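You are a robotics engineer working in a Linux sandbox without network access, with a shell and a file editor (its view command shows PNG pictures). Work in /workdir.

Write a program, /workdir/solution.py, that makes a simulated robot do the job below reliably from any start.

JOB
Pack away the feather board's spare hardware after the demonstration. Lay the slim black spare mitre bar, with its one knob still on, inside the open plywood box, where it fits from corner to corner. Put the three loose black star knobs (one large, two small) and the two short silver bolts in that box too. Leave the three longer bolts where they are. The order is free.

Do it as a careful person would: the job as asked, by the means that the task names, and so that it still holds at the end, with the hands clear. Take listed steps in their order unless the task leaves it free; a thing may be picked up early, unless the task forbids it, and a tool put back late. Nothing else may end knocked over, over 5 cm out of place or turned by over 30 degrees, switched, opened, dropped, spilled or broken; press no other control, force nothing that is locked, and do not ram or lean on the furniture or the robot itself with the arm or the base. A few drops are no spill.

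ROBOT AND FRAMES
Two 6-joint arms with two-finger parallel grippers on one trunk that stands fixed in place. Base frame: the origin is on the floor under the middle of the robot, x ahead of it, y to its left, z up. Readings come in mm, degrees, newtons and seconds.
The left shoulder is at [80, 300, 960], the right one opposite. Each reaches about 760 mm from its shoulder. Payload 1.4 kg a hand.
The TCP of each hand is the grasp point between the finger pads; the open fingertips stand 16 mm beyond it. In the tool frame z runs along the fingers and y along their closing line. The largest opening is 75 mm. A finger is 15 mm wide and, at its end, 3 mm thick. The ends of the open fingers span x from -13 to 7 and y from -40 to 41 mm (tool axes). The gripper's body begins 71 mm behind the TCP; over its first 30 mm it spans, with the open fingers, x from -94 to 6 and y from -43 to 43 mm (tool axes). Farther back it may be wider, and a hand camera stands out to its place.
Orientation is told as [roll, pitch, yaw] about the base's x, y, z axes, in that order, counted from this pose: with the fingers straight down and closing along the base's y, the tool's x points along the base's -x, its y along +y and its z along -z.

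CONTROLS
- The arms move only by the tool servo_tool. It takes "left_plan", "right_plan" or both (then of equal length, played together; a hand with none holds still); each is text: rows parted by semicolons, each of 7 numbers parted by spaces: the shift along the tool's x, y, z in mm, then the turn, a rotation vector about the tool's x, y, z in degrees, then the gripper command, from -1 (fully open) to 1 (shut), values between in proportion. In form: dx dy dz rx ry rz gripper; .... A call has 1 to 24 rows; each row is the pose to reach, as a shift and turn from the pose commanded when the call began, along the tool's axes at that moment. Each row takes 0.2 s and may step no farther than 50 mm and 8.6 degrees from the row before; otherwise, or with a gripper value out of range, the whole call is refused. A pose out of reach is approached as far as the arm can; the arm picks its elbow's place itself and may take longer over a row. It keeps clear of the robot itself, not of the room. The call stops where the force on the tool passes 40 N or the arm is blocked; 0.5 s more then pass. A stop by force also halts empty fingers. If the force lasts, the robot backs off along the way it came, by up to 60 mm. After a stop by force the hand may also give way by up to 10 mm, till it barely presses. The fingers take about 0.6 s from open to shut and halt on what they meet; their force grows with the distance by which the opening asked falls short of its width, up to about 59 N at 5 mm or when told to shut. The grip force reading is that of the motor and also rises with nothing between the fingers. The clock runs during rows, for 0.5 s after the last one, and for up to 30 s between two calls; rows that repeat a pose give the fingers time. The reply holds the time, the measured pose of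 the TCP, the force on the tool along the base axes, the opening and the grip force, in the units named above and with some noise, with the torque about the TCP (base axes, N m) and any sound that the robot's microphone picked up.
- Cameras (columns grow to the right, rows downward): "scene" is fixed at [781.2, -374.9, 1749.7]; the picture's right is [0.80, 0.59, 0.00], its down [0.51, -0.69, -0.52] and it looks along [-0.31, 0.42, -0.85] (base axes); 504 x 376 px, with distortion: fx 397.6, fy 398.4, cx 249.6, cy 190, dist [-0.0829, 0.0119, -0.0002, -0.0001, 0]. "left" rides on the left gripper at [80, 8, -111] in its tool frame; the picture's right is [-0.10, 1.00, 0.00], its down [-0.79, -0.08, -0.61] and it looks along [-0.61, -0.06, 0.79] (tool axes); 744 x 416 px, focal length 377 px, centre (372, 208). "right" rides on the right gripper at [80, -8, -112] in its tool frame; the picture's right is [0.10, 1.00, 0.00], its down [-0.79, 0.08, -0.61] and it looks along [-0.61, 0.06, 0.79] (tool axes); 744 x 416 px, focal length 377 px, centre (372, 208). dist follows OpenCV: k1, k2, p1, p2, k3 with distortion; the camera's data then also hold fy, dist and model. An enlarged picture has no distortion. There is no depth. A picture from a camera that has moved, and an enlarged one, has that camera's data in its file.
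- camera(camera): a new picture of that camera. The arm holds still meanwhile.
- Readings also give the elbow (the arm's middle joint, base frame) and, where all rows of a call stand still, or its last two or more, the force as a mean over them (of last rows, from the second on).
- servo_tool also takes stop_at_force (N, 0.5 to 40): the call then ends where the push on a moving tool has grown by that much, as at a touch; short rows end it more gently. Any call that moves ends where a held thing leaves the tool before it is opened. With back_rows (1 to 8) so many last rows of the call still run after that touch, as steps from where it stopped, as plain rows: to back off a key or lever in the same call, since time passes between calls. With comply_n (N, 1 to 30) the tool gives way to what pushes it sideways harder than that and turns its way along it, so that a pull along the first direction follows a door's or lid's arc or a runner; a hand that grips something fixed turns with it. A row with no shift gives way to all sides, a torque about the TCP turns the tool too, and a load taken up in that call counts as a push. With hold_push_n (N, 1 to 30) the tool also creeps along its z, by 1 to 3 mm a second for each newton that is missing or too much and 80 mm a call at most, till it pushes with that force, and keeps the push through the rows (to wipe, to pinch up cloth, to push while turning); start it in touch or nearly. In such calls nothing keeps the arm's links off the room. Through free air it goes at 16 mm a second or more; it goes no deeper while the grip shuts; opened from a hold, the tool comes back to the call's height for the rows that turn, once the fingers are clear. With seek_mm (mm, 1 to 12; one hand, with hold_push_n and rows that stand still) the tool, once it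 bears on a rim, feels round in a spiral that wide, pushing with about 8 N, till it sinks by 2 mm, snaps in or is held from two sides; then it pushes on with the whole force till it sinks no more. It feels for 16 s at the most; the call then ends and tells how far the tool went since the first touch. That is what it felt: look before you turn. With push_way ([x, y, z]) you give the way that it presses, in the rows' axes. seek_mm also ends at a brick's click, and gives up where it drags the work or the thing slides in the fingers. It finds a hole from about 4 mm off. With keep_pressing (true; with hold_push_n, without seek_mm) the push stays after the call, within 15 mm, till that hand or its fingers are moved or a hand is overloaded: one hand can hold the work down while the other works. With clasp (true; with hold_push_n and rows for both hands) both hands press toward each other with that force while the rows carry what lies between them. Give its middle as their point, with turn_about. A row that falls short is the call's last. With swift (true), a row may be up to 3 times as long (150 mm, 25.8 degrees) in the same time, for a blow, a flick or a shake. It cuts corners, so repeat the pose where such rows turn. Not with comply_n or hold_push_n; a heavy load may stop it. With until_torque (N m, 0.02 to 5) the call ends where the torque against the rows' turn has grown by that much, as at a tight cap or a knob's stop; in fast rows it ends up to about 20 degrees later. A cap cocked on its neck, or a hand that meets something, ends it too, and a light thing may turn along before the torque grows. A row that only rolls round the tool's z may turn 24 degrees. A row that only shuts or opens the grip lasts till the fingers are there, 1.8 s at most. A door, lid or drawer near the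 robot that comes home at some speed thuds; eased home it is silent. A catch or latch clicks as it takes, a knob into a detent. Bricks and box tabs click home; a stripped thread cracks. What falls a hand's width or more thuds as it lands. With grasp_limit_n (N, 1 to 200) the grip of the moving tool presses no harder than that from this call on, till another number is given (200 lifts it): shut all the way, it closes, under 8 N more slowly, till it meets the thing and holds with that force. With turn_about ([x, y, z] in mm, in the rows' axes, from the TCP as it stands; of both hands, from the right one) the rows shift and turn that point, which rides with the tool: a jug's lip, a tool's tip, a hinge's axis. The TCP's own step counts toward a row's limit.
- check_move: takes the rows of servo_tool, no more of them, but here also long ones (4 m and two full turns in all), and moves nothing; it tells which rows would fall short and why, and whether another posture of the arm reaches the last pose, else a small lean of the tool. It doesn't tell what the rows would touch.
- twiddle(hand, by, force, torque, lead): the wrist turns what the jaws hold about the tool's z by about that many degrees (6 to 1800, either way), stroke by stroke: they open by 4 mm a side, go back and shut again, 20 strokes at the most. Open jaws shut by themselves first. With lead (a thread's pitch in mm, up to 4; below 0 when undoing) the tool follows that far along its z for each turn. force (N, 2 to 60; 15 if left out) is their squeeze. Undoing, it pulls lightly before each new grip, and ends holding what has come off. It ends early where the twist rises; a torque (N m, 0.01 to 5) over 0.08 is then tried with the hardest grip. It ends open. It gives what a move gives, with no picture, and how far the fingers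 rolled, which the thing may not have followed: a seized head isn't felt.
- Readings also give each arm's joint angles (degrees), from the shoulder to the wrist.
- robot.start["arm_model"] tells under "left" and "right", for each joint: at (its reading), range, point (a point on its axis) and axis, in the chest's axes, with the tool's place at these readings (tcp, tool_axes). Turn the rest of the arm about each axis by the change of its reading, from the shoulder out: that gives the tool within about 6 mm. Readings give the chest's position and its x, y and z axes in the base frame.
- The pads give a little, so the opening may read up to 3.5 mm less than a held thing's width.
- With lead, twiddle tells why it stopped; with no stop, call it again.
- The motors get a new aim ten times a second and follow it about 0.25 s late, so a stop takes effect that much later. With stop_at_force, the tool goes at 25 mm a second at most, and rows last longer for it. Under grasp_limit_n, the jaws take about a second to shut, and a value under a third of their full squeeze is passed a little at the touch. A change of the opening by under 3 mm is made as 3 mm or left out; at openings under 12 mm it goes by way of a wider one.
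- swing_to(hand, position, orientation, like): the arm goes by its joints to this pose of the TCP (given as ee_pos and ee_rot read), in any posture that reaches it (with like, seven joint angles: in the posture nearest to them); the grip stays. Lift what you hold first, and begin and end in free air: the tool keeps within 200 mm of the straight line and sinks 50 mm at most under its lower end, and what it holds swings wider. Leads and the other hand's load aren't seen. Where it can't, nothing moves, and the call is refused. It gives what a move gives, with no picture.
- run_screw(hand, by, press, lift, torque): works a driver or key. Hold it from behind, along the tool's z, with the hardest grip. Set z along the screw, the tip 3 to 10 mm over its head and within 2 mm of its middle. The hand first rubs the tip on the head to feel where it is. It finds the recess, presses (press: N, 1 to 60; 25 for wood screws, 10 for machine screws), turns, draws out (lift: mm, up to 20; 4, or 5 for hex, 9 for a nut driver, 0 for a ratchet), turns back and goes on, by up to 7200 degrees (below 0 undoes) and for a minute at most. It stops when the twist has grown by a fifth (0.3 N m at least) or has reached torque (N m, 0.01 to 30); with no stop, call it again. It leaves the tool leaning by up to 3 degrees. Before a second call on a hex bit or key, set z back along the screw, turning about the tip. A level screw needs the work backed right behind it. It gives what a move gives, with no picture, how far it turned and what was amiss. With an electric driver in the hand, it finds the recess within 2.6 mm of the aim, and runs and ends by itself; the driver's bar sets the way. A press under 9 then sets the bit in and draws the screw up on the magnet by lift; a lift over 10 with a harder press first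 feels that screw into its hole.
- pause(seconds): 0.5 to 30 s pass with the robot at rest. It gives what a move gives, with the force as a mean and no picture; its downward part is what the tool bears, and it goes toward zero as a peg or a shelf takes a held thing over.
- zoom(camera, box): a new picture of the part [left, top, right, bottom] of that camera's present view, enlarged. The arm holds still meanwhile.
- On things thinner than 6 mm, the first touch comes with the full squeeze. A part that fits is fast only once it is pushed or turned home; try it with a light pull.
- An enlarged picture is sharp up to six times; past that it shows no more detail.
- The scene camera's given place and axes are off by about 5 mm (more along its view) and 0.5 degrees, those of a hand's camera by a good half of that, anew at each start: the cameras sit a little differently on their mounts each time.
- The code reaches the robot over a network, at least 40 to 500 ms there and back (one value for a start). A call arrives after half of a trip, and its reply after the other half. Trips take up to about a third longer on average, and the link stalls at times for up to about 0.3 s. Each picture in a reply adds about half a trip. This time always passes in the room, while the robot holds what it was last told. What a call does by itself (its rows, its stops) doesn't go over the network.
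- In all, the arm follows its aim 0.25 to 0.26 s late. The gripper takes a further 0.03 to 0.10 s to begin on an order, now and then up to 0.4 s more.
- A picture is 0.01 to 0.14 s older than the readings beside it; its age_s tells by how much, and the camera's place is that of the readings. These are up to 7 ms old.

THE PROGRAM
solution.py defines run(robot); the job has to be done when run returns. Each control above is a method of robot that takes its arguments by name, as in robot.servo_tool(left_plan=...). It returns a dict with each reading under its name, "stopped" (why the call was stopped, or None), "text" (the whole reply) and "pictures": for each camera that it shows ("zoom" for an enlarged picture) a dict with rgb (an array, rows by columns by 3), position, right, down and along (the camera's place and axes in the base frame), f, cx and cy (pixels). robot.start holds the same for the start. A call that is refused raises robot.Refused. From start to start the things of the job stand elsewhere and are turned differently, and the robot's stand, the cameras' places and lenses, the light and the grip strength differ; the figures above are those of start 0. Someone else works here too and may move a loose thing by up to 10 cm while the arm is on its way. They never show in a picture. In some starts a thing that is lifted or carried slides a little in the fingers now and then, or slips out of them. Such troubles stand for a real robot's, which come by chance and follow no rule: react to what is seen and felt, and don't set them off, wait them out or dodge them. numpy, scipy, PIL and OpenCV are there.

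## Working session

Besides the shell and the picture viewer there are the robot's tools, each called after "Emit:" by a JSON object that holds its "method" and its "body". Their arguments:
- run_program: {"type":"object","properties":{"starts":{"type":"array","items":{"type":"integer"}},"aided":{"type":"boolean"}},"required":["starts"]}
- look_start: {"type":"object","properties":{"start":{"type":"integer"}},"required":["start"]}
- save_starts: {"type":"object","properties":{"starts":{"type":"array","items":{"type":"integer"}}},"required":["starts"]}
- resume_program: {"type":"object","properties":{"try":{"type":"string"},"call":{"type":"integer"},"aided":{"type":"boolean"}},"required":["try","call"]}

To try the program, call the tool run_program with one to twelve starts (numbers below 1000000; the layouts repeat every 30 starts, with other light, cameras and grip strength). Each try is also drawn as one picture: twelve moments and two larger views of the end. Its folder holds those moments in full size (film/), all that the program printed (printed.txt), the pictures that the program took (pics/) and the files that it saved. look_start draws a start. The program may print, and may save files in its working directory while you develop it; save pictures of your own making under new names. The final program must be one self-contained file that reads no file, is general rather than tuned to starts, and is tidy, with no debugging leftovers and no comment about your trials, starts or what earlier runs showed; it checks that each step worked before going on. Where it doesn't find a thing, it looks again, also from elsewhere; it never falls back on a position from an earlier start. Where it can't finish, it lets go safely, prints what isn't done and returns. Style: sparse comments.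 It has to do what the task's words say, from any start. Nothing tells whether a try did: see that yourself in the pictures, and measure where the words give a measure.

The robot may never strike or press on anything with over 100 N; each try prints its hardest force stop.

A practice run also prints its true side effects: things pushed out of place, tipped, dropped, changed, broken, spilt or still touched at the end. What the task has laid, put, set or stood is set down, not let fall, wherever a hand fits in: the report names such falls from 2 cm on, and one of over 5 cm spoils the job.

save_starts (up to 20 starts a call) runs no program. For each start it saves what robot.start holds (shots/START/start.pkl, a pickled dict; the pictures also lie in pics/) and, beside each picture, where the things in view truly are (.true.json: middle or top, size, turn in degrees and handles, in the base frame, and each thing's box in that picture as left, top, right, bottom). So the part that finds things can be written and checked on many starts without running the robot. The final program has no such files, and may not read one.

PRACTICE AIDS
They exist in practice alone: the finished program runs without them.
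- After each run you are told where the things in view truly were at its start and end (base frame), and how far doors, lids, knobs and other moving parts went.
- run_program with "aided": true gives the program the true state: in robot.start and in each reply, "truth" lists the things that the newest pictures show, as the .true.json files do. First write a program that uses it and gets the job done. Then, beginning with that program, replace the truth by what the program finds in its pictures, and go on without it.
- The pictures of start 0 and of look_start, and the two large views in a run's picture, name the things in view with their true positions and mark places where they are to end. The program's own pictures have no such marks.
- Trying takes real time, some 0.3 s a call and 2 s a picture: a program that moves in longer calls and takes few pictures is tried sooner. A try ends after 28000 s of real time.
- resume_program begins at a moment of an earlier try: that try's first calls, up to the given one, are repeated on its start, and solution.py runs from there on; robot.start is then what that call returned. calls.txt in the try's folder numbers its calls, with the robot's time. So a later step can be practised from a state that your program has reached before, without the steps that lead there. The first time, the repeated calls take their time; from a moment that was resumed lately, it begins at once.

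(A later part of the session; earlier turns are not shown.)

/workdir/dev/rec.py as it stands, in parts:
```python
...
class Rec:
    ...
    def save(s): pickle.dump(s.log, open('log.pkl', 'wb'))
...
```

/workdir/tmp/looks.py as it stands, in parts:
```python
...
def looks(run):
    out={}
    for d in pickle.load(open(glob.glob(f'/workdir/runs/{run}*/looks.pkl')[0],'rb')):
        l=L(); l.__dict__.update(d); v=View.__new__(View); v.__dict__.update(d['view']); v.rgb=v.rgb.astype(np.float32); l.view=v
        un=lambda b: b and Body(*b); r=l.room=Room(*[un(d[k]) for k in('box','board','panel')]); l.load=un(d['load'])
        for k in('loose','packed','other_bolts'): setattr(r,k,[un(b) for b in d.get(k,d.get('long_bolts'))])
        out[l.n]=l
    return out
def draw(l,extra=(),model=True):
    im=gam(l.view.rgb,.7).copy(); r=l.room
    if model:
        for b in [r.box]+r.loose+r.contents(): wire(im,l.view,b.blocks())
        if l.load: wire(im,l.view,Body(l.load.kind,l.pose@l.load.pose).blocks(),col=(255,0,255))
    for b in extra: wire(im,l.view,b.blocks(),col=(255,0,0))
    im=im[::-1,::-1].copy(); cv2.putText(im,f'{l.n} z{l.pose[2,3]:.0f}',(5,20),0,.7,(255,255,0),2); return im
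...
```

```bash
cat /tmp/bash_jobs.1000/2ade34e2a165/stdout
```

```text
8 [32.5 44. 17.3 1.1] bar l pick 11.0 [-36. 44. 2.] o34 gap 3 large knob | put 45.2 [-50. 50. -5.] at [3. 3.] z13 tilt 9 gap 5 short bolt 
8 [40.9 17.8 10.4 4.2] short bolt l pick 1.9 [-82. 45. 1.] o35 gap 30 bar | put 40.5 [11. 55. 2.] at [-60. 20.] z11 tilt 11 gap 1 bar 
18 [47.6 30.3 12.1 5.6] short bolt l pick 1.8 [-84. 45. 1.] o35 gap 30 bar | put 93.8 [-64. 79. -12.] at [77. 24.] z22 tilt 36 gap -1 box 
29 [45.3 24.3 14.3 8.9] short bolt r pick 3.1 [79. 46. -2.] o33 gap 30 bar | put 78.5 [ 34. 36. -15.] at [ 66. -33.] z8 tilt 18 gap -1 box 
```

Emit:
{"method": "run_program", "body": {"starts": [29,8,9,10,12,22], "aided": true}}

```text
start 29: the program ran to its end; ended at 1173 s after 530 calls; force stops 0; side effects: none; picture: runs/017_start29/film.png
truly, at the start (base frame, mm): spare mitre bar middle [639.0, 227.0, 918.0], turned 144.0 degrees; plywood box top [635.0, 35.0, 875.0], turned -91.0 degrees; large star knob middle [627.0, 310.0, 905.0], turned 110.0 degrees; plywood box middle [635.0, 35.0, 901.0], turned -91.0 degrees; small four-lobed knob middle [651.0, -208.0, 883.0], turned -2.0 degrees; small four-lobed knob middle [591.0, 402.0, 903.0], turned 85.0 degrees; short hex bolt middle [512.0, 203.0, 894.0], turned 179.0 degrees; short hex bolt middle [502.0, -118.0, 874.0], turned -180.0 degrees; threaded star knob middle [568.0, 278.0, 918.0], turned 144.0 degrees; fence lock lever middle [327.0, 538.0, 772.0], turned to -0.0 degrees (shut 0.0, open 70.0); walnut panel middle [677.0, 308.0, 880.0], turned 88.0 degrees; hex bolt middle [685.0, 283.0, 894.0], turned -94.0 degrees; tall board far knob middle [620.0, -127.0, 1013.0], turned to 0.0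 degrees (shut 0.0, open 270.0); hex bolt middle [702.0, 310.0, 894.0], turned -102.0 degrees; hex bolt middle [708.0, 330.0, 894.0], turned -116.0 degrees; tall board comb middle [746.0, -162.0, 939.0], slid to 0.0 (shut 0.0, open 9.0)
truly, at the end (base frame, mm): spare mitre bar middle [654.0, 35.0, 903.0], turned 120.0 degrees; plywood box top [635.0, 37.0, 875.0], turned -91.0 degrees; large star knob middle [661.0, 66.0, 890.0], turned 109.0 degrees; plywood box middle [635.0, 37.0, 901.0], turned -91.0 degrees; small four-lobed knob middle [662.0, -206.0, 883.0], turned 11.0 degrees; small four-lobed knob middle [650.0, -21.0, 888.0], turned 24.0 degrees; short hex bolt middle [512.0, 203.0, 894.0], turned 178.0 degrees; short hex bolt middle [502.0, -118.0, 874.0], turned -180.0 degrees; fence lock lever middle [327.0, 538.0, 772.0], turned to -0.0 degrees (shut 0.0, open 70.0)
truly, parts that move: fence lock lever turns from 0 (shut) to 70 (open) degrees: -0 at the start, -0 to -0 on the way, -0 at the end; tall board far knob turns from 0 (shut) to 270 (open) degrees: 0 at the start, 0 to 0 on the way, 0 at the end; tall board comb slides from 0 (shut) to 9 (open) mm: 0 at the start, 0 to 0 on the way, 0 at the end; tall board side knob turns from 0 (shut) to 270 (open) degrees: 0 at the start, 0 to 0 on the way, 0 at the end; hold-down arm turns from 0 (shut) to 60 (open) degrees: -0 at the start, -0 to -0 on the way, -0 at the end; flat board far knob turns from 0 (shut) to 270 (open) degrees: 0 at the start, 0 to 0 on the way, 0 at the end; small board magnet knob turns from 0 (shut) to 180 (open) degrees: -0 at the start, -0 to -0 on the way, -0 at the end; small magnetic board comb slides from 0 (shut) to 8 (open) mm: -0 at the start, -0 to -0 on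 the way, -0 at the end

start 8: the program ran to its end; ended at 415 s after 315 calls; force stops 0; side effects: none; picture: runs/017_start8/film.png
truly, at the start (base frame, mm): spare mitre bar middle [639.0, 127.0, 918.0], turned 144.0 degrees; plywood box top [608.0, -63.0, 875.0], turned -88.0 degrees; large star knob middle [627.0, 210.0, 905.0], turned 110.0 degrees; plywood box middle [608.0, -63.0, 901.0], turned -88.0 degrees; small four-lobed knob middle [628.0, -335.0, 883.0], turned 156.0 degrees; small four-lobed knob middle [570.0, 309.0, 903.0], turned 30.0 degrees; short hex bolt middle [512.0, 103.0, 894.0], turned 179.0 degrees; short hex bolt middle [502.0, -218.0, 874.0], turned -180.0 degrees; threaded star knob middle [568.0, 178.0, 918.0], turned 144.0 degrees; tall board far knob middle [620.0, -227.0, 1013.0], turned to 0.0 degrees (shut 0.0, open 270.0); walnut panel middle [677.0, 208.0, 880.0], turned 88.0 degrees; hex bolt middle [685.0, 183.0, 894.0], turned -94.0 degrees; hex bolt middle [708.0, 230.0, 894.0], turned -116.0 degrees; hex bolt middle [702.0, 210.0, 894.0], turned -102.0 degrees; plywood board middle [644.0, 553.0, 879.0], turned 90.0 degrees; tall board comb middle [746.0, -262.0, 939.0], slid to 0.0 (shut 0.0, open 9.0)
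truly, at the end (base frame, mm): spare mitre bar middle [615.0, -69.0, 903.0], turned 131.0 degrees; plywood box top [608.0, -63.0, 875.0], turned -88.0 degrees; large star knob middle [636.0, -50.0, 890.0], turned 125.0 degrees; plywood box middle [608.0, -63.0, 901.0], turned -88.0 degrees; small four-lobed knob middle [587.0, -86.0, 890.0], turned 111.0 degrees; small four-lobed knob middle [625.0, -137.0, 888.0], turned -57.0 degrees; short hex bolt middle [628.0, -117.0, 883.0], turned 79.0 degrees; short hex bolt middle [575.0, -44.0, 885.0], turned 73.0 degrees; fence lock lever middle [327.0, 438.0, 772.0], turned to -0.0 degrees (shut 0.0, open 70.0); tall board far knob middle [620.0, -227.0, 1013.0], turned to 0.0 degrees (shut 0.0, open 270.0); teal board fifth feather middle [565.0, 683.0, 880.0], turned to 0.0 degrees (shut 0.0, open 14.0); plywood board middle [644.0, 553.0, 879.0], turned 90.0 degrees
truly, parts that move: tall board far knob turns from 0 (shut) to 270 (open) degrees: 0 at the start, 0 to 0 on the way, 0 at the end; tall board comb slides from 0 (shut) to 9 (open) mm: 0 at the start, 0 to 0 on the way, 0 at the end; hold-down arm turns from 0 (shut) to 60 (open) degrees: -0 at the start, -0 to -0 on the way, -0 at the end; teal board fifth feather turns from 0 (shut) to 14 (open) degrees: 0 at the start, 0 to 0 on the way, 0 at the end; tall board near knob turns from 0 (shut) to 270 (open) degrees: 0 at the start, 0 to 0 on the way, 0 at the end; fence lock lever turns from 0 (shut) to 70 (open) degrees: -0 at the start, -0 to -0 on the way, -0 at the end; tall board side knob turns from 0 (shut) to 270 (open) degrees: 0 at the start, 0 to 0 on the way, 0 at the end; small board magnet knob turns from 0 (shut) to 180 (open) degrees: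 -0 at the start, -0 to -0 on the way, -0 at the end

start 9: the program ran to its end; ended at 1089 s after 471 calls; force stops 0; side effects: none; picture: runs/017_start9/film.png
truly, at the start (base frame, mm): spare mitre bar middle [639.0, 177.0, 918.0], turned 144.0 degrees; plywood box top [623.0, -21.0, 875.0], turned -176.0 degrees; large star knob middle [627.0, 260.0, 905.0], turned 110.0 degrees; plywood box middle [623.0, -21.0, 901.0], turned -176.0 degrees; small four-lobed knob middle [522.0, -299.0, 883.0], turned -46.0 degrees; small four-lobed knob middle [547.0, 320.0, 903.0], turned 152.0 degrees; short hex bolt middle [512.0, 153.0, 894.0], turned 179.0 degrees; short hex bolt middle [502.0, -168.0, 874.0], turned -180.0 degrees; threaded star knob middle [568.0, 228.0, 918.0], turned 144.0 degrees; walnut panel middle [677.0, 258.0, 880.0], turned 88.0 degrees; tall board far knob middle [620.0, -177.0, 1013.0], turned to 0.0 degrees (shut 0.0, open 270.0); hex bolt middle [685.0, 233.0, 894.0], turned -94.0 degrees; hex bolt middle [702.0, 260.0, 894.0], turned -102.0 degrees; hex bolt middle [708.0, 280.0, 894.0], turned -116.0 degrees; tall board side knob middle [725.0, -154.0, 930.0], turned to 0.0 degrees (shut 0.0, open 270.0); tall board comb middle [746.0, -212.0, 939.0], slid to 0.0 (shut 0.0, open 9.0)
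truly, at the end (base frame, mm): spare mitre bar middle [627.0, -27.0, 903.0], turned 147.0 degrees; plywood box top [623.0, -21.0, 875.0], turned -176.0 degrees; large star knob middle [627.0, 260.0, 905.0], turned 110.0 degrees; plywood box middle [623.0, -21.0, 901.0], turned -176.0 degrees; small four-lobed knob middle [633.0, 29.0, 888.0], turned -22.0 degrees; small four-lobed knob middle [612.0, -71.0, 888.0], turned 104.0 degrees; short hex bolt middle [512.0, 153.0, 894.0], turned 179.0 degrees; short hex bolt middle [502.0, -168.0, 874.0], turned -180.0 degrees; plywood board middle [644.0, 603.0, 879.0], turned 90.0 degrees; tall board far knob middle [620.0, -177.0, 1013.0], turned to 0.0 degrees (shut 0.0, open 270.0)
truly, parts that move: tall board far knob turns from 0 (shut) to 270 (open) degrees: 0 at the start, 0 to 0 on the way, 0 at the end; tall board side knob turns from 0 (shut) to 270 (open) degrees: 0 at the start, 0 to 0 on the way, 0 at the end; tall board comb slides from 0 (shut) to 9 (open) mm: 0 at the start, 0 to 0 on the way, 0 at the end; hold-down arm turns from 0 (shut) to 60 (open) degrees: -0 at the start, -0 to -0 on the way, -0 at the end; tall board near knob turns from 0 (shut) to 270 (open) degrees: 0 at the start, 0 to 0 on the way, 0 at the end; fence lock lever turns from 0 (shut) to 70 (open) degrees: -0 at the start, -0 to -0 on the way, -0 at the end; small board magnet knob turns from 0 (shut) to 180 (open) degrees: -0 at the start, -0 to -0 on the way, -0 at the end; flat board far knob turns from 0 (shut) to 270 (open) degrees: 0 at the start, 0 to 0 on the way, 0 at the end

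start 10: the program ran to its end; ended at 434 s after 260 calls; force stops 0; side effects: none; picture: runs/017_start10/film.png
truly, at the start (base frame, mm): spare mitre bar middle [639.0, 127.0, 918.0], turned 144.0 degrees; plywood box top [597.0, -60.0, 875.0], turned 172.0 degrees; large star knob middle [627.0, 210.0, 905.0], turned 110.0 degrees; plywood box middle [597.0, -60.0, 901.0], turned 172.0 degrees; small four-lobed knob middle [548.0, -375.0, 883.0], turned 152.0 degrees; small four-lobed knob middle [619.0, 304.0, 903.0], turned 53.0 degrees; short hex bolt middle [512.0, 103.0, 894.0], turned 179.0 degrees; short hex bolt middle [502.0, -218.0, 874.0], turned -180.0 degrees; fence lock lever middle [327.0, 438.0, 772.0], turned to -0.0 degrees (shut 0.0, open 70.0); threaded star knob middle [568.0, 178.0, 918.0], turned 144.0 degrees; tall board far knob middle [620.0, -227.0, 1013.0], turned to 0.0 degrees (shut 0.0, open 270.0); walnut panel middle [677.0, 208.0, 880.0], turned 88.0 degrees; hex bolt middle [685.0, 183.0, 894.0], turned -94.0 degrees; hex bolt middle [702.0, 210.0, 894.0], turned -102.0 degrees; hex bolt middle [708.0, 230.0, 894.0], turned -116.0 degrees; tall board side knob middle [725.0, -204.0, 930.0], turned to 0.0 degrees (shut 0.0, open 270.0)
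truly, at the end (base frame, mm): spare mitre bar middle [604.0, -68.0, 903.0], turned 136.0 degrees; plywood box top [598.0, -60.0, 875.0], turned 172.0 degrees; large star knob middle [598.0, -89.0, 890.0], turned 92.0 degrees; plywood box middle [598.0, -60.0, 901.0], turned 172.0 degrees; small four-lobed knob middle [611.0, -12.0, 888.0], turned 150.0 degrees; small four-lobed knob middle [551.0, -108.0, 888.0], turned 24.0 degrees; short hex bolt middle [654.0, -49.0, 879.0], turned 32.0 degrees; short hex bolt middle [555.0, -51.0, 884.0], turned 84.0 degrees; fence lock lever middle [327.0, 438.0, 772.0], turned to -0.0 degrees (shut 0.0, open 70.0); tall board far knob middle [620.0, -227.0, 1013.0], turned to 0.0 degrees (shut 0.0, open 270.0); plywood board middle [644.0, 553.0, 879.0], turned 90.0 degrees
truly, parts that move: fence lock lever turns from 0 (shut) to 70 (open) degrees: -0 at the start, -0 to -0 on the way, -0 at the end; tall board far knob turns from 0 (shut) to 270 (open) degrees: 0 at the start, 0 to 0 on the way, 0 at the end; tall board side knob turns from 0 (shut) to 270 (open) degrees: 0 at the start, 0 to 0 on the way, 0 at the end; tall board comb slides from 0 (shut) to 9 (open) mm: 0 at the start, 0 to 0 on the way, 0 at the end; hold-down arm turns from 0 (shut) to 60 (open) degrees: -0 at the start, -0 to -0 on the way, -0 at the end; tall board near knob turns from 0 (shut) to 270 (open) degrees: 0 at the start, 0 to 0 on the way, 0 at the end; small board magnet knob turns from 0 (shut) to 180 (open) degrees: -0 at the start, -0 to -0 on the way, -0 at the end; rip fence slides from -90 (shut) to 360 (open) mm: 0 at the start, 0 to 0 on the way, 0 at the end

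start 12: the program ran to its end; ended at 478 s after 307 calls; force stops 0; side effects: none; picture: runs/017_start12/film.png
truly, at the start (base frame, mm): spare mitre bar middle [639.0, 127.0, 918.0], turned 144.0 degrees; plywood box top [579.0, -69.0, 875.0], turned -7.0 degrees; large star knob middle [627.0, 210.0, 905.0], turned 110.0 degrees; plywood box middle [579.0, -69.0, 901.0], turned -7.0 degrees; small four-lobed knob middle [603.0, -315.0, 883.0], turned -92.0 degrees; small four-lobed knob middle [503.0, 292.0, 903.0], turned -69.0 degrees; short hex bolt middle [512.0, 103.0, 894.0], turned 179.0 degrees; short hex bolt middle [502.0, -218.0, 874.0], turned -180.0 degrees; fence lock lever middle [327.0, 438.0, 772.0], turned to -0.0 degrees (shut 0.0, open 70.0); threaded star knob middle [568.0, 178.0, 918.0], turned 144.0 degrees; tall board far knob middle [620.0, -227.0, 1013.0], turned to 0.0 degrees (shut 0.0, open 270.0); walnut panel middle [677.0, 208.0, 880.0], turned 88.0 degrees; hex bolt middle [685.0, 183.0, 894.0], turned -94.0 degrees; hex bolt middle [708.0, 230.0, 894.0], turned -116.0 degrees; hex bolt middle [702.0, 210.0, 894.0], turned -102.0 degrees; plywood board middle [644.0, 553.0, 879.0], turned 90.0 degrees
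truly, at the end (base frame, mm): spare mitre bar middle [581.0, -76.0, 903.0], turned 138.0 degrees; plywood box top [579.0, -69.0, 875.0], turned -7.0 degrees; large star knob middle [583.0, -103.0, 890.0], turned 76.0 degrees; plywood box middle [579.0, -69.0, 901.0], turned -7.0 degrees; small four-lobed knob middle [646.0, -50.0, 888.0], turned -161.0 degrees; small four-lobed knob middle [534.0, -104.0, 888.0], turned -72.0 degrees; short hex bolt middle [595.0, -42.0, 880.0], turned 97.0 degrees; short hex bolt middle [589.0, -13.0, 879.0], turned 99.0 degrees; fence lock lever middle [327.0, 438.0, 772.0], turned to -0.0 degrees (shut 0.0, open 70.0); tall board far knob middle [621.0, -222.0, 1013.0], turned to 0.0 degrees (shut 0.0, open 270.0); teal board fifth feather middle [565.0, 683.0, 880.0], turned to 0.0 degrees (shut 0.0, open 14.0); plywood board middle [644.0, 553.0, 879.0], turned 90.0 degrees
truly, parts that move: fence lock lever turns from 0 (shut) to 70 (open) degrees: -0 at the start, -0 to -0 on the way, -0 at the end; tall board far knob turns from 0 (shut) to 270 (open) degrees: 0 at the start, 0 to 0 on the way, 0 at the end; tall board comb slides from 0 (shut) to 9 (open) mm: 0 at the start, 0 to 0.1 on the way, -0 at the end; hold-down arm turns from 0 (shut) to 60 (open) degrees: -0 at the start, -0 to -0 on the way, -0 at the end; teal board fifth feather turns from 0 (shut) to 14 (open) degrees: 0 at the start, 0 to 0 on the way, 0 at the end; tall board near knob turns from 0 (shut) to 270 (open) degrees: 0 at the start, 0 to 0 on the way, 0 at the end; teal board fourth feather turns from 0 (shut) to 14 (open) degrees: 0 at the start, 0 to 0 on the way, 0 at the end; tall board side knob turns from 0 (shut) to 270 (open) degrees: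 0 at the start, 0 to 0 on the way, 0 at the end

start 22: the program ran to its end; ended at 1139 s after 466 calls; force stops 0; side effects: none; picture: runs/017_start22/film.png
truly, at the start (base frame, mm): spare mitre bar middle [639.0, 177.0, 918.0], turned 144.0 degrees; large star knob middle [627.0, 260.0, 905.0], turned 110.0 degrees; plywood box middle [577.0, -31.0, 901.0], turned -11.0 degrees; small four-lobed knob middle [625.0, -275.0, 883.0], turned -57.0 degrees; small four-lobed knob middle [494.0, 261.0, 903.0], turned 80.0 degrees; short hex bolt middle [512.0, 153.0, 894.0], turned 179.0 degrees; short hex bolt middle [502.0, -168.0, 874.0], turned -180.0 degrees; threaded star knob middle [568.0, 228.0, 918.0], turned 144.0 degrees; walnut panel middle [677.0, 258.0, 880.0], turned 88.0 degrees; tall board far knob middle [620.0, -177.0, 1013.0], turned to 0.0 degrees (shut 0.0, open 270.0); hex bolt middle [685.0, 233.0, 894.0], turned -94.0 degrees; hex bolt middle [702.0, 260.0, 894.0], turned -102.0 degrees; hex bolt middle [708.0, 280.0, 894.0], turned -116.0 degrees; tall board comb middle [746.0, -212.0, 939.0], slid to 0.0 (shut 0.0, open 9.0); tall black feather board middle [747.0, -177.0, 944.0], turned -180.0 degrees; hold-down arm middle [722.0, -179.0, 1041.0], turned to -0.0 degrees (shut 0.0, open 60.0)
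truly, at the end (base frame, mm): spare mitre bar middle [584.0, -40.0, 903.0], turned 132.0 degrees; large star knob middle [564.0, -64.0, 895.0], turned 96.0 degrees; plywood box middle [577.0, -31.0, 901.0], turned -11.0 degrees; small four-lobed knob middle [583.0, -235.0, 883.0], turned -57.0 degrees; small four-lobed knob middle [494.0, 261.0, 903.0], turned 80.0 degrees; short hex bolt middle [512.0, 153.0, 894.0], turned 179.0 degrees; short hex bolt middle [502.0, -168.0, 874.0], turned -180.0 degrees; fence lock lever middle [327.0, 488.0, 772.0], turned to -0.0 degrees (shut 0.0, open 70.0); tall board far knob middle [620.0, -177.0, 1013.0], turned to 0.0 degrees (shut 0.0, open 270.0)
truly, parts that move: tall board far knob turns from 0 (shut) to 270 (open) degrees: 0 at the start, 0 to 0 on the way, 0 at the end; tall board comb slides from 0 (shut) to 9 (open) mm: 0 at the start, 0 to 0 on the way, 0 at the end; hold-down arm turns from 0 (shut) to 60 (open) degrees: -0 at the start, -0 to -0 on the way, -0 at the end; tall board near knob turns from 0 (shut) to 270 (open) degrees: 0 at the start, 0 to 0 on the way, 0 at the end; fence lock lever turns from 0 (shut) to 70 (open) degrees: -0 at the start, -0 to -0 on the way, -0 at the end; tall board side knob turns from 0 (shut) to 270 (open) degrees: 0 at the start, 0 to 0 on the way, 0 at the end; rip fence slides from -90 (shut) to 360 (open) mm: 0 at the start, 0 to 0 on the way, 0 at the end; small board magnet knob turns from 0 (shut) to 180 (open) degrees: -0 at the start, -0 to -0 on the way, -0 at the end
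```

```bash
cd /workdir && cat > tmp/s.sh <<'E'
#!/bin/bash
# s.sh RUN : short story of troubles
for f in /workdir/runs/$1*/notes.txt; do echo "== $(basename $(dirname $f))"; grep -E 'TROUBLE|\] grasp|\] placed|BOX|END|Error|short \[|   short ' $f | grep -v '\]    short bolt' | sed -E 's/ yaw.*cost/ c/; s/placed.*/placed/; s/TROUBLE/!!/; s/the //g; s/\.//g; s/\] [0-9]+ \[/] [/' | tr -s ' ' | cut -c1-75 | awk '{k=$0; sub(/^\[[0-9]+\]/,"",k); if(k!=p) printf "%s; ", $0; p=k}'; echo; done
E
chmod +x tmp/s.sh; tmp/s.sh 017
```

```text
== 017_start10
[23] grasp bar [637 123 890] c 14 [-36 45 2] [352]; [30] !! fingers do not get down beside bar; [35] grasp bar [637 123 890] c 13 [-36 45 2] [352]; [70] placed; [73] grasp large knob [626 203 890] c 1 [-20 45 -1] [406]; [103] placed; [106] grasp small knob [618 300 890] c 2 [ 6 46 4] [522]; [135] placed; [149] grasp small knob [ 543 -375 870] c 1 [12 33 1] [521]; [179] placed; [191] grasp short bolt [512 97 890] c 3 [-72 25 0] [295]; [223] placed; [228] grasp short bolt [ 499 -222 870] c 3 [66 16 -2] [295]; [259] placed; [260] END []; 
== 017_start12
[26] grasp bar [642 127 890] c 11 [-36 44 2] [265]; [58] placed; [61] grasp large knob [631 210 890] c 1 [-14 44 -2] [331]; [90] placed; [93] grasp small knob [508 291 890] c 3 [61 42 -1] [361]; [97] !! small knob has moved; [102] grasp small knob [508 291 890] c 3 [-13 45 3] [564]; [133] placed; [147] grasp small knob [ 604 -315 870] c 4 [43 39 3] [31]; [165] !! fingers missed small knob; [170] grasp small knob [ 618 -300 870] c 12 [63 45 -5] [239]; [173] !! small knob has moved; [178] grasp small knob [ 617 -301 870] c 12 [60 48 -3] [257]; [192] !! fingers missed small knob; [197] grasp small knob [ 617 -301 870] c 6 [57 45 -0] [224]; [231] placed; [241] grasp short bolt [518 102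 890] c 3 [-69 27 -0] [271]; [270] placed; [275] grasp short bolt [ 505 -220 870] c 5 [66 15 -1] [305]; [305] placed; [307] END []; 
== 017_start22
[26] grasp bar [637 187 890] c 6 [-35 39 1] [252]; [61] placed; [64] grasp large knob [626 270 890] c 1 [-18 40 -0] [298]; [67] !! large knob has moved; [72] grasp large knob [626 270 890] c 1 [-18 38 1] [279]; [102] placed; [110] !! small knob is not where it was seen; [124] grasp small knob [ 624 -268 870] c 6 [60 39 -3] [183]; [127] !! small knob has moved; [134] grasp small knob [ 577 -235 870] c 5 [70 40 -3] [285]; [137] !! small knob has moved; [142] grasp small knob [ 577 -235 870] c 4 [61 36 -0] [291]; [145] !! small knob has moved; [150] grasp small knob [ 577 -235 870] c 5 [65 38 -0] [289]; [153] !! small knob has moved; [158] grasp small knob [ 577 -235 870] c 5 [67 40 -4] [349]; [161] !! small knob has moved; [166] grasp small knob [ 577 -235 870] c 5 [68 40 -3] [314]; [169] !! small knob has moved; [212] !! no short bolt is to be seen; [466] END ['small knob', 'small knob', 'short bolt', 'short bolt']; 
== 017_start29
[23] grasp bar [638 232 890] c 10 [-35 43 3] [338]; [60] placed; [63] grasp large knob [625 313 890] c 1 [-18 44 -1] [352]; [68] !! large knob has moved; [73] grasp large knob [625 313 890] c 1 [-5 43 1] [37]; [106] placed; [109] grasp small knob [590 407 890] c 1 [41 43 -0] [433]; [142] placed; [156] grasp small knob [ 650 -207 870] c 4 [54 48 1] [191]; [159] !! small knob has moved; [164] grasp small knob [ 650 -207 870] c 5 [42 48 4] [265]; [177] !! fingers missed small knob; [182] grasp small knob [ 650 -207 870] c 4 [55 46 -2] [142]; [186] !! small knob has moved; [191] grasp small knob [ 650 -207 870] c 4 [57 48 -3] [153]; [195] !! small knob has moved; [200] grasp small knob [ 650 -207 870] c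 3 [55 48 -2] [162]; [203] !! small knob has moved; [208] grasp small knob [ 650 -207 870] c 4 [50 48 3] [14]; [211] !! small knob has moved; [216] grasp small knob [ 650 -207 870] c 4 [52 48 -1] [177]; [219] !! small knob has moved; [264] !! no short bolt is to be seen; [530] END ['small knob', 'short bolt', 'short bolt']; 
== 017_start8
[26] grasp bar [649 126 890] c 10 [-35 45 2] [341]; [59] placed; [62] grasp large knob [636 210 890] c 1 [-12 45 1] [423]; [66] !! large knob has moved; [71] grasp large knob [636 210 890] c 1 [-9 45 -2] [423]; [74] !! large knob has moved; [79] grasp large knob [636 210 890] c 1 [-15 46 -0] [45]; [82] !! large knob has moved; [87] grasp large knob [636 210 890] c 1 [-11 45 -1] [434]; [90] !! large knob has moved; [95] grasp large knob [636 210 890] c 1 [-15 45 0] [422]; [98] !! large knob has moved; [103] grasp large knob [636 210 890] c 1 [-20 45 -0] [417]; [134] placed; [137] grasp small knob [580 308 890] c 4 [64 44 -3] [334]; [173] placed; [187] grasp small knob [ 638 -336 870] c 4 [26 46 1] [395]; [217] placed; [232] grasp short bolt [522 103 890] c 3 [-72 25 0] [287]; [265] placed; [282] grasp short bolt [ 506 -226 870] c 3 [66 19 -1] [317]; [313] placed; [315] END []; 
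== 017_start9
[25] grasp bar [633 173 890] c 12 [-35 45 3] [387]; [64] placed; [67] grasp large knob [620 255 890] c 1 [-8 45 1] [438]; [72] !! large knob has moved; [77] grasp large knob [620 255 890] c 1 [-16 47 2] [479]; [81] !! large knob has moved; [86] grasp large knob [620 255 890] c 1 [-14 45 2] [438]; [89] !! large knob has moved; [94] grasp large knob [620 255 890] c 1 [-18 45 -0] [423]; [97] !! large knob has moved; [102] grasp large knob [620 255 890] c 1 [-11 44 -1] [409]; [105] !! large knob has moved; [110] grasp large knob [620 255 890] c 1 [-16 45 -0] [423]; [113] !! large knob has moved; [118] grasp large knob [620 255 890] c 1 [-15 46 1] [45]; [121] !! large knob has moved; [126] grasp small knob [541 315 890] c 1 [17 44 2] [694]; [156] placed; [170] grasp small knob [ 520 -303 870] c 1 [-1 42 -1] [618]; [203] placed; [241] !! no short bolt is to be seen; [471] END ['large knob', 'short bolt', 'short bolt']; 
```

```bash
cd /workdir && sed -n '/\[147\] grasp/,/\[197\] grasp/p' runs/017_start12/notes.txt | grep -v -E 'found' | tr -s ' ' | cut -c1-120; sed -n '/\[164\] grasp/,/\[182\] grasp/p' runs/017_start29/notes.txt | grep -v -E 'found' | tr -s ' ' | cut -c1-120; cd tmp; python3 - <<'E'
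from looks import *
ims=[]
for run,ns in (('017_start9',(72,)),('017_start12',(146,151,173)),('017_start22',(137,)),('017_start29',(159,167,186)),('017_start12',(169,))):
    K=looks(run)
    for n in ns:
        m=min(K,key=lambda k:abs(k-n)); ims.append(draw(K[m]))
save(ims,3,width=1800)
E
```

```text
[147] grasp small knob [ 604. -315. 870.] yaw 42 err [1.2 0.2] true yaw -92 tilt 0 z [870.0, 897.0] cost 4 [43. 39. 3.] 
[151] aim [-3.8 -9.4 0. ] 2.0 [ 600. -324. 870.] yaw 44 err [-2.6 -9.2] true yaw -92 tilt 0 z [870.0, 897.0]
[155] lower [0.5 0.5 5.5]
[156] lower [1.2 0. 7. ]
[157] touch 5.89 5.1
[158] touch 6.39 3.5
[159] lower [-0.1 0.8 2.4]
[164] gripped 0.0 [-0.5 -0.1 0.2 -0.3 0.1 0.1]
[165] TROUBLE the fingers missed the small knob
[170] grasp small knob [ 618. -300. 870.] yaw 0 err [-2.6 1.2] true yaw -136 tilt 0 z [870.0, 897.0] cost 12 [63. 45. -5
[173] aim [ -4.6 -17.4 0. ] -4.0 [ 614. -317. 870.] yaw 86 err [ -7.2 -16.2] true yaw -136 tilt 0 z [870.0, 897.0]
[173] TROUBLE the small knob has moved
[178] grasp small knob [ 617. -301. 870.] yaw 86 err [-4.2 0.4] true yaw -136 tilt 0 z [870.0, 897.0] cost 12 [60. 48. -
[182] aim [ -1.4 -15. 0. ] 2.0 [ 615. -316. 870.] yaw 88 err [ -5.6 -14.6] true yaw -136 tilt 0 z [870.0, 897.0]
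[186] lower [ 0.5 -0.3 -1.5]
[187] lower [ 0.2 -0.4 1. ]
[188] lower [ 0.2 -0. -1. ]
[191] gripped 0.0 [ 3.3 -1.9 0.2 -0.1 -0.7 0. ]
[192] TROUBLE the fingers missed the small knob
[197] grasp small knob [ 617. -301. 870.] yaw 72 err [-7.2 -9.6] true yaw -152 tilt 24 z [861.0, 911.0] cost 6 [57. 45. 
[164] grasp small knob [ 650. -207. 870.] yaw 42 err [-0.8 1.4] true yaw -2 tilt 0 z [870.0, 897.0] cost 5 [42. 48. 4.] 
[167] aim [ -3. -10.2 0. ] 0.0 [ 647. -217. 870.] yaw 42 err [-3.8 -8.8] true yaw -2 tilt 0 z [870.0, 897.0]
[171] lower [-0.9 -1.2 0. ]
[172] lower [-2.2 -1. -0.4]
[173] lower [-1.9 -1.6 -0.2]
[176] gripped 0.0 [-1. -0.6 -0. -0. -0.1 -0.1]
[177] TROUBLE the fingers missed the small knob
[182] grasp small knob [ 650. -207. 870.] yaw 58 err [-11.8 -0.6] true yaw 11 tilt 0 z [870.0, 897.0] cost 4 [55. 46. -2
```

View /workdir/tmp/a.png

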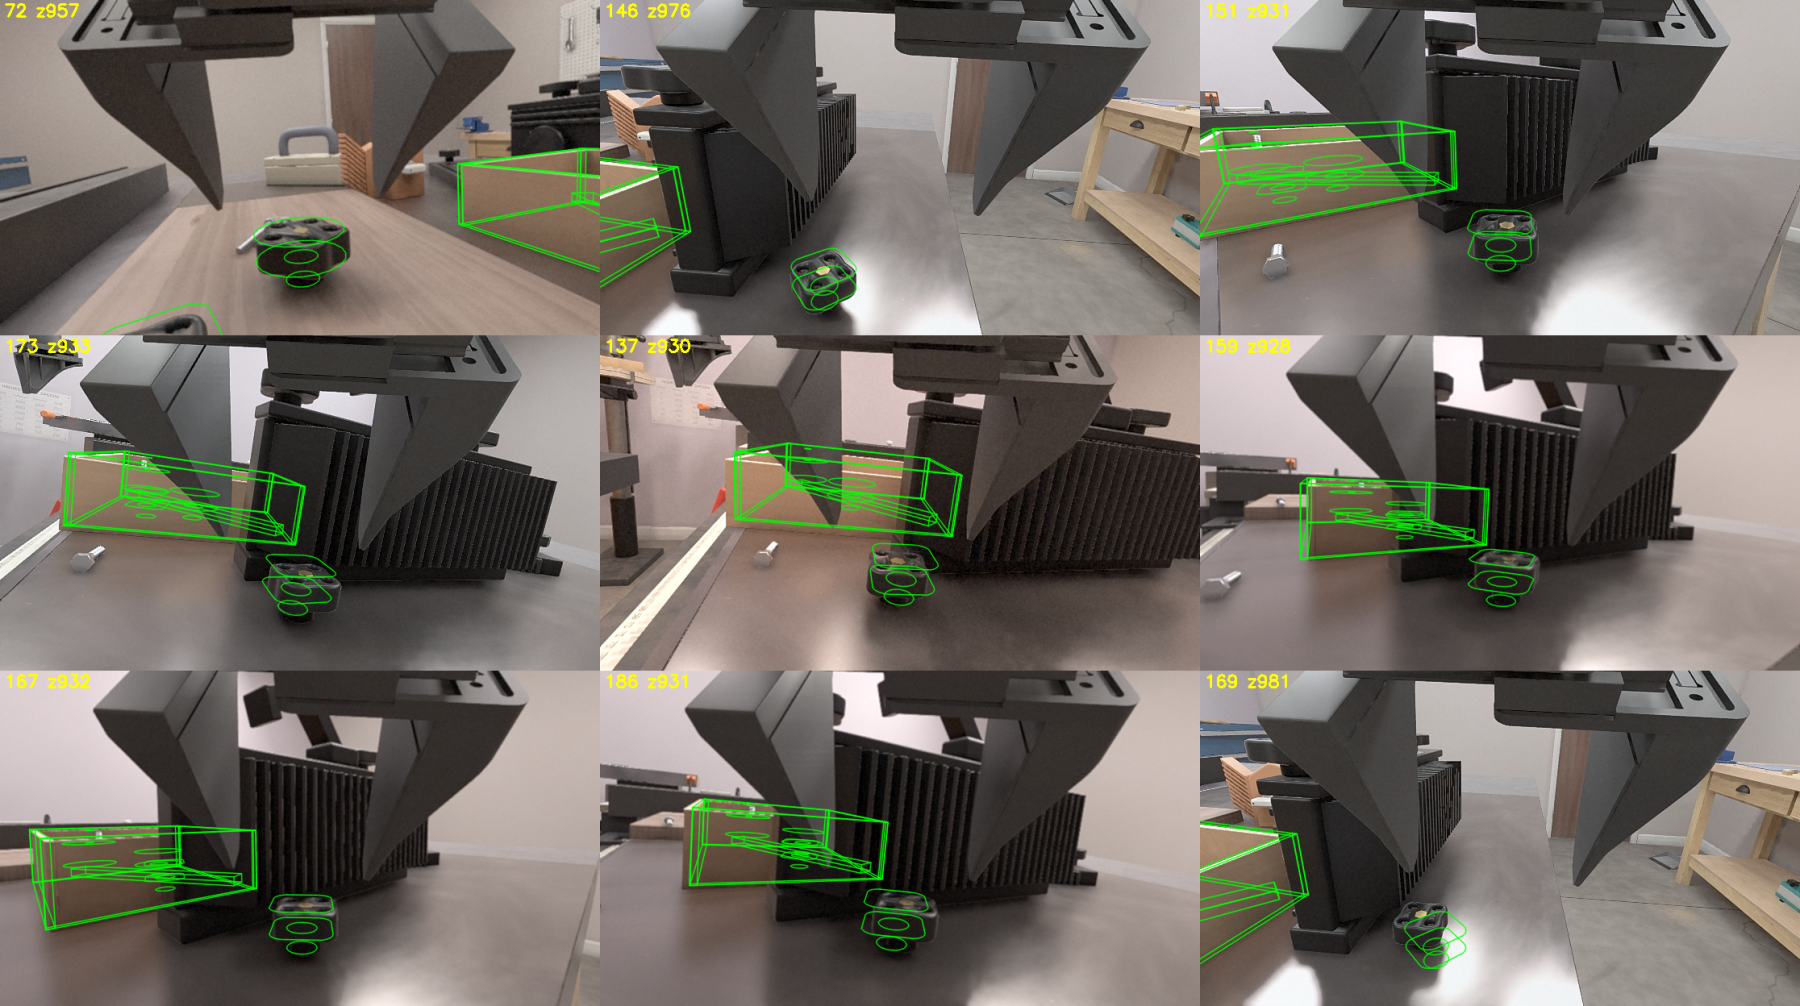

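```bash
cd /workdir && sed -n '/\[102\] placed/,/\[124\] grasp/p' runs/017_start22/notes.txt | tr -s ' ' | cut -c1-120; grep '\]    small' runs/017_start22/notes.txt | cut -c1-100; sed -n '/\[23\] grasp/,/\[30\] TROU/p' runs/017_start10/notes.txt | tr -s ' ' | cut -c1-120; cd tmp; python3 - <<'E'
from looks import *
ims=[]
for run,ns in (('017_start22',(104,106,108,110)),('017_start10',(27,)),('017_start12',(97,))):
    K=looks(run)
    for n in ns:
        m=min(K,key=lambda k:abs(k-n)); ims.append(draw(K[m]))
save(ims,3,width=1800)
E
```

```text
[102] placed [569. -49. 875.] yaw 18 err [ 4.6 15.4] true yaw 96 tilt 38 z [860.0, 929.0]
[104] found []
[106] found []
[108] found []
[110] found []
[110] TROUBLE the small knob is not where it was seen
[115] cal right [ 410.7 -139.3 1099. ] 1.0 255 [ -3. -2.4 -14.4 -6.3 2.2 3.2]
[118] cal right [ 482.6 -151. 1028.6] 1.0 288 [ 2.8 1.8 0.8 -0.2 -0.2 -0. ]
[121] cal right [ 391.1 -26.5 1060.8] 1.0 278 [ 1.8 0.7 -3. -0.5 0.6 0.4]
[123] found [(1.09, 'small knob', array([ 613., -278., 870.]))]
[124] grasp small knob [ 624. -268. 870.] yaw 78 err [-1.2 6.6] true yaw -57 tilt 0 z [870.0, 897.0] cost 6 [60. 39. -3.
[14]    small knob [ 624. -268.  870.] yaw 78 err [-1.2  6.6] true yaw -57 tilt 0 z [870.0, 897.0]
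[14]    small knob [494. 270. 890.] yaw 32 err [0.2 9. ] true yaw 80 tilt 0 z [890.0, 917.0]
[23] grasp bar [637. 123. 890.] yaw 144 err [-2.4 -3.7] true yaw 144 tilt 0 z [890.0, 946.0] cost 14 [-36. 45. 2.] 31.09
[26] bar fit 0.63 85
[26] aim [-3.5 -5.2 0. ] -0.42 [633. 118. 890.] yaw 144 err [-5.9 -8.9] true yaw 144 tilt 0 z [890.0, 946.0]
[28] lower [3.1 0.6 7.2]
[29] touch -0.19 11.43
[30] touch 5.75 -1.93
[30] TROUBLE the fingers do not get down beside the bar
```

View /workdir/tmp/a.png

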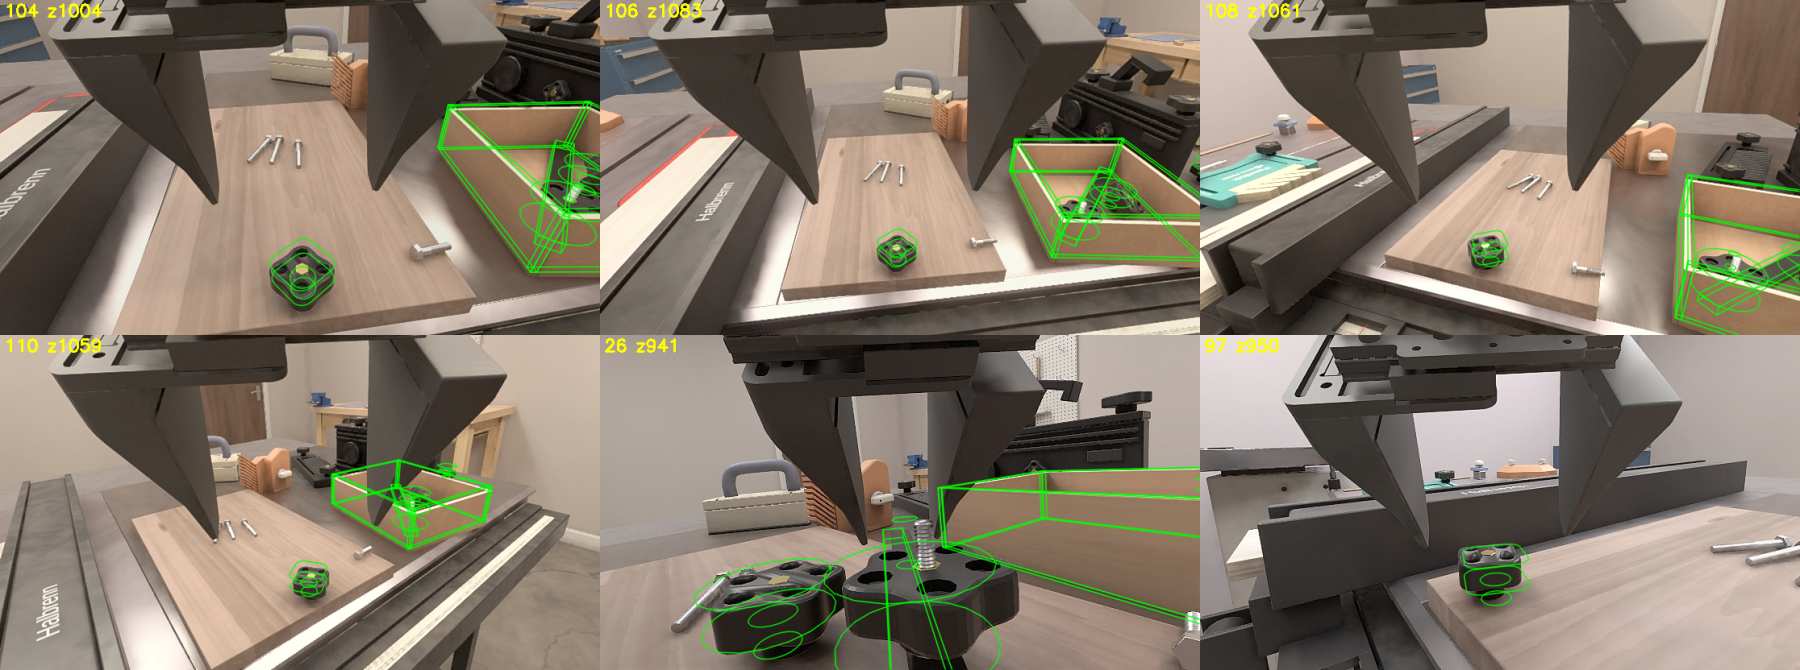

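```bash
cd /workdir/tmp && cat track.py; python3 track.py 017_start10 left 24 31; python3 track.py 017_start10 left 36 46
```

```text
from data import *
def track(run,side):
    log=pickle.load(open(glob.glob(f'/workdir/runs/{run}*/log.pkl')[0],'rb')); s=log[0][2]
    ch=Chain(s['arm_model'][side],s['chest position']); q=np.array(s[side+'_joint angles'])[ch.joints]; aim=q.copy(); out=[]
    for n,(c,kw,r) in enumerate(log):
        if side+'_plan' in kw:
            rows=np.array([[float(x) for x in row.split()] for row in kw[side+'_plan'].split(';')])
            P=ch.pose(aim)@frame(rows[:,:3],Rotation.from_rotvec(rows[:,3:6],degrees=True).as_matrix())
            new=np.array(r[side+'_joint angles'])[ch.joints]
            a=ch.solve(P[-1:],new)[0][0]
            out.append((n,len(rows),a-aim,new-q,a-new,new,np.array(r[side+'_contact_force']),ch.pose(new)[:3,3])); aim=a; q=new
    return out
if __name__=='__main__':
    np.set_printoptions(precision=2,sign='+',floatmode='fixed')
    for n,k,da,dq,sl,q,f,p in track(sys.argv[1],sys.argv[2]):
        if int(sys.argv[3])<=n<=int(sys.argv[4]): print(n,k,'da',da[1:4],'dq',dq[1:4],'slack',sl,'fz %.1f z %.1f'%(f[2],p[2]))
24 6 da [ +3.58 +18.11 -35.97] dq [ +4.60 +15.30 -34.10] slack [-0.21 +0.09 +1.35 -0.85 -0.09 -0.37] fz 2.7 z 986.9
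25 5 da [+6.47 -1.57 -6.34] dq [+6.30 -0.50 -6.10] slack [+0.14 +0.26 +0.28 -1.09 +0.20 +0.20] fz -2.6 z 945.8
27 1 da [-0.96 +1.81 -0.96] dq [-0.10 +1.10 -1.20] slack [+0.25 -0.59 +0.99 -0.85 +0.11 -0.09] fz 0.0 z 942.2
28 2 da [+2.51 -2.17 -1.07] dq [+1.30 -1.20 -1.10] slack [+0.32 +0.62 +0.02 -0.82 +0.18 +0.20] fz -0.6 z 940.5
29 3 da [+0.16 +2.15 -0.82] dq [+0.10 +2.10 -1.50] slack [+0.22 +0.67 +0.07 -0.14 +0.01 +0.06] fz 2.3 z 929.0
30 1 da [+0.17 -0.84 -0.43] dq [+0.20 -0.40 -0.50] slack [+0.21 +0.64 -0.37 -0.07 -0.01 -0.08] fz -1.1 z 930.9
31 6 da [ -9.80  +0.33 +10.06] dq [-8.60 +0.70 +9.50] slack [-0.25 -0.56 -0.74 +0.49 -0.23 -0.27] fz -0.6 z 984.0
36 6 da [ -1.29 +27.00 -41.16] dq [ -0.60 +24.90 -39.50] slack [+0.06 -0.76 +0.65 -0.67 -0.03 -0.24] fz 1.1 z 980.8
37 5 da [+10.09  -6.86  -4.98] dq [+8.40 -5.80 -4.90] slack [+0.24 +0.93 -0.41 -0.75 +0.31 +0.28] fz 0.3 z 955.4
38 1 da [+0.43 +2.04 -0.04] dq [+0.50 +1.00 -0.20] slack [+0.38 +0.86 +0.63 -0.58 +0.36 +0.34] fz 2.2 z 944.6
40 1 da [+0.24 +0.12 -0.39] dq [+0.30 +0.40 -0.40] slack [+0.42 +0.79 +0.35 -0.58 +0.60 +0.42] fz 2.0 z 940.0
41 1 da [-0.04 -1.54 +0.33] dq [+0.10 -0.50 -0.20] slack [+0.30 +0.66 -0.68 -0.05 +0.43 +0.10] fz -2.1 z 942.8
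42 3 da [+2.39 -1.59 -1.24] dq [+2.50 -2.00 -0.50] slack [+0.40 +0.55 -0.27 -0.79 +0.59 +0.31] fz -3.3 z 933.9
43 3 da [+2.31 -1.71 -0.58] dq [+2.00 -1.50 -1.00] slack [+0.26 +0.86 -0.48 -0.37 +0.35 +0.31] fz -1.7 z 927.1
44 3 da [+2.37 -1.89 -0.45] dq [+2.60 -2.10 -0.50] slack [+0.31 +0.63 -0.28 -0.32 +0.39 +0.41] fz -1.1 z 917.2
45 3 da [+1.01 +1.15 -0.94] dq [+0.70 +0.20 -0.90] slack [+0.23 +0.94 +0.67 -0.36 +0.08 +0.10] fz 2.2 z 911.0
46 2 da [+0.21 +0.58 -0.78] dq [+0.00 +0.40 -0.90] slack [+0.15 +1.15 +0.85 -0.24 -0.18 +0.05] fz 4.3 z 910.5
```

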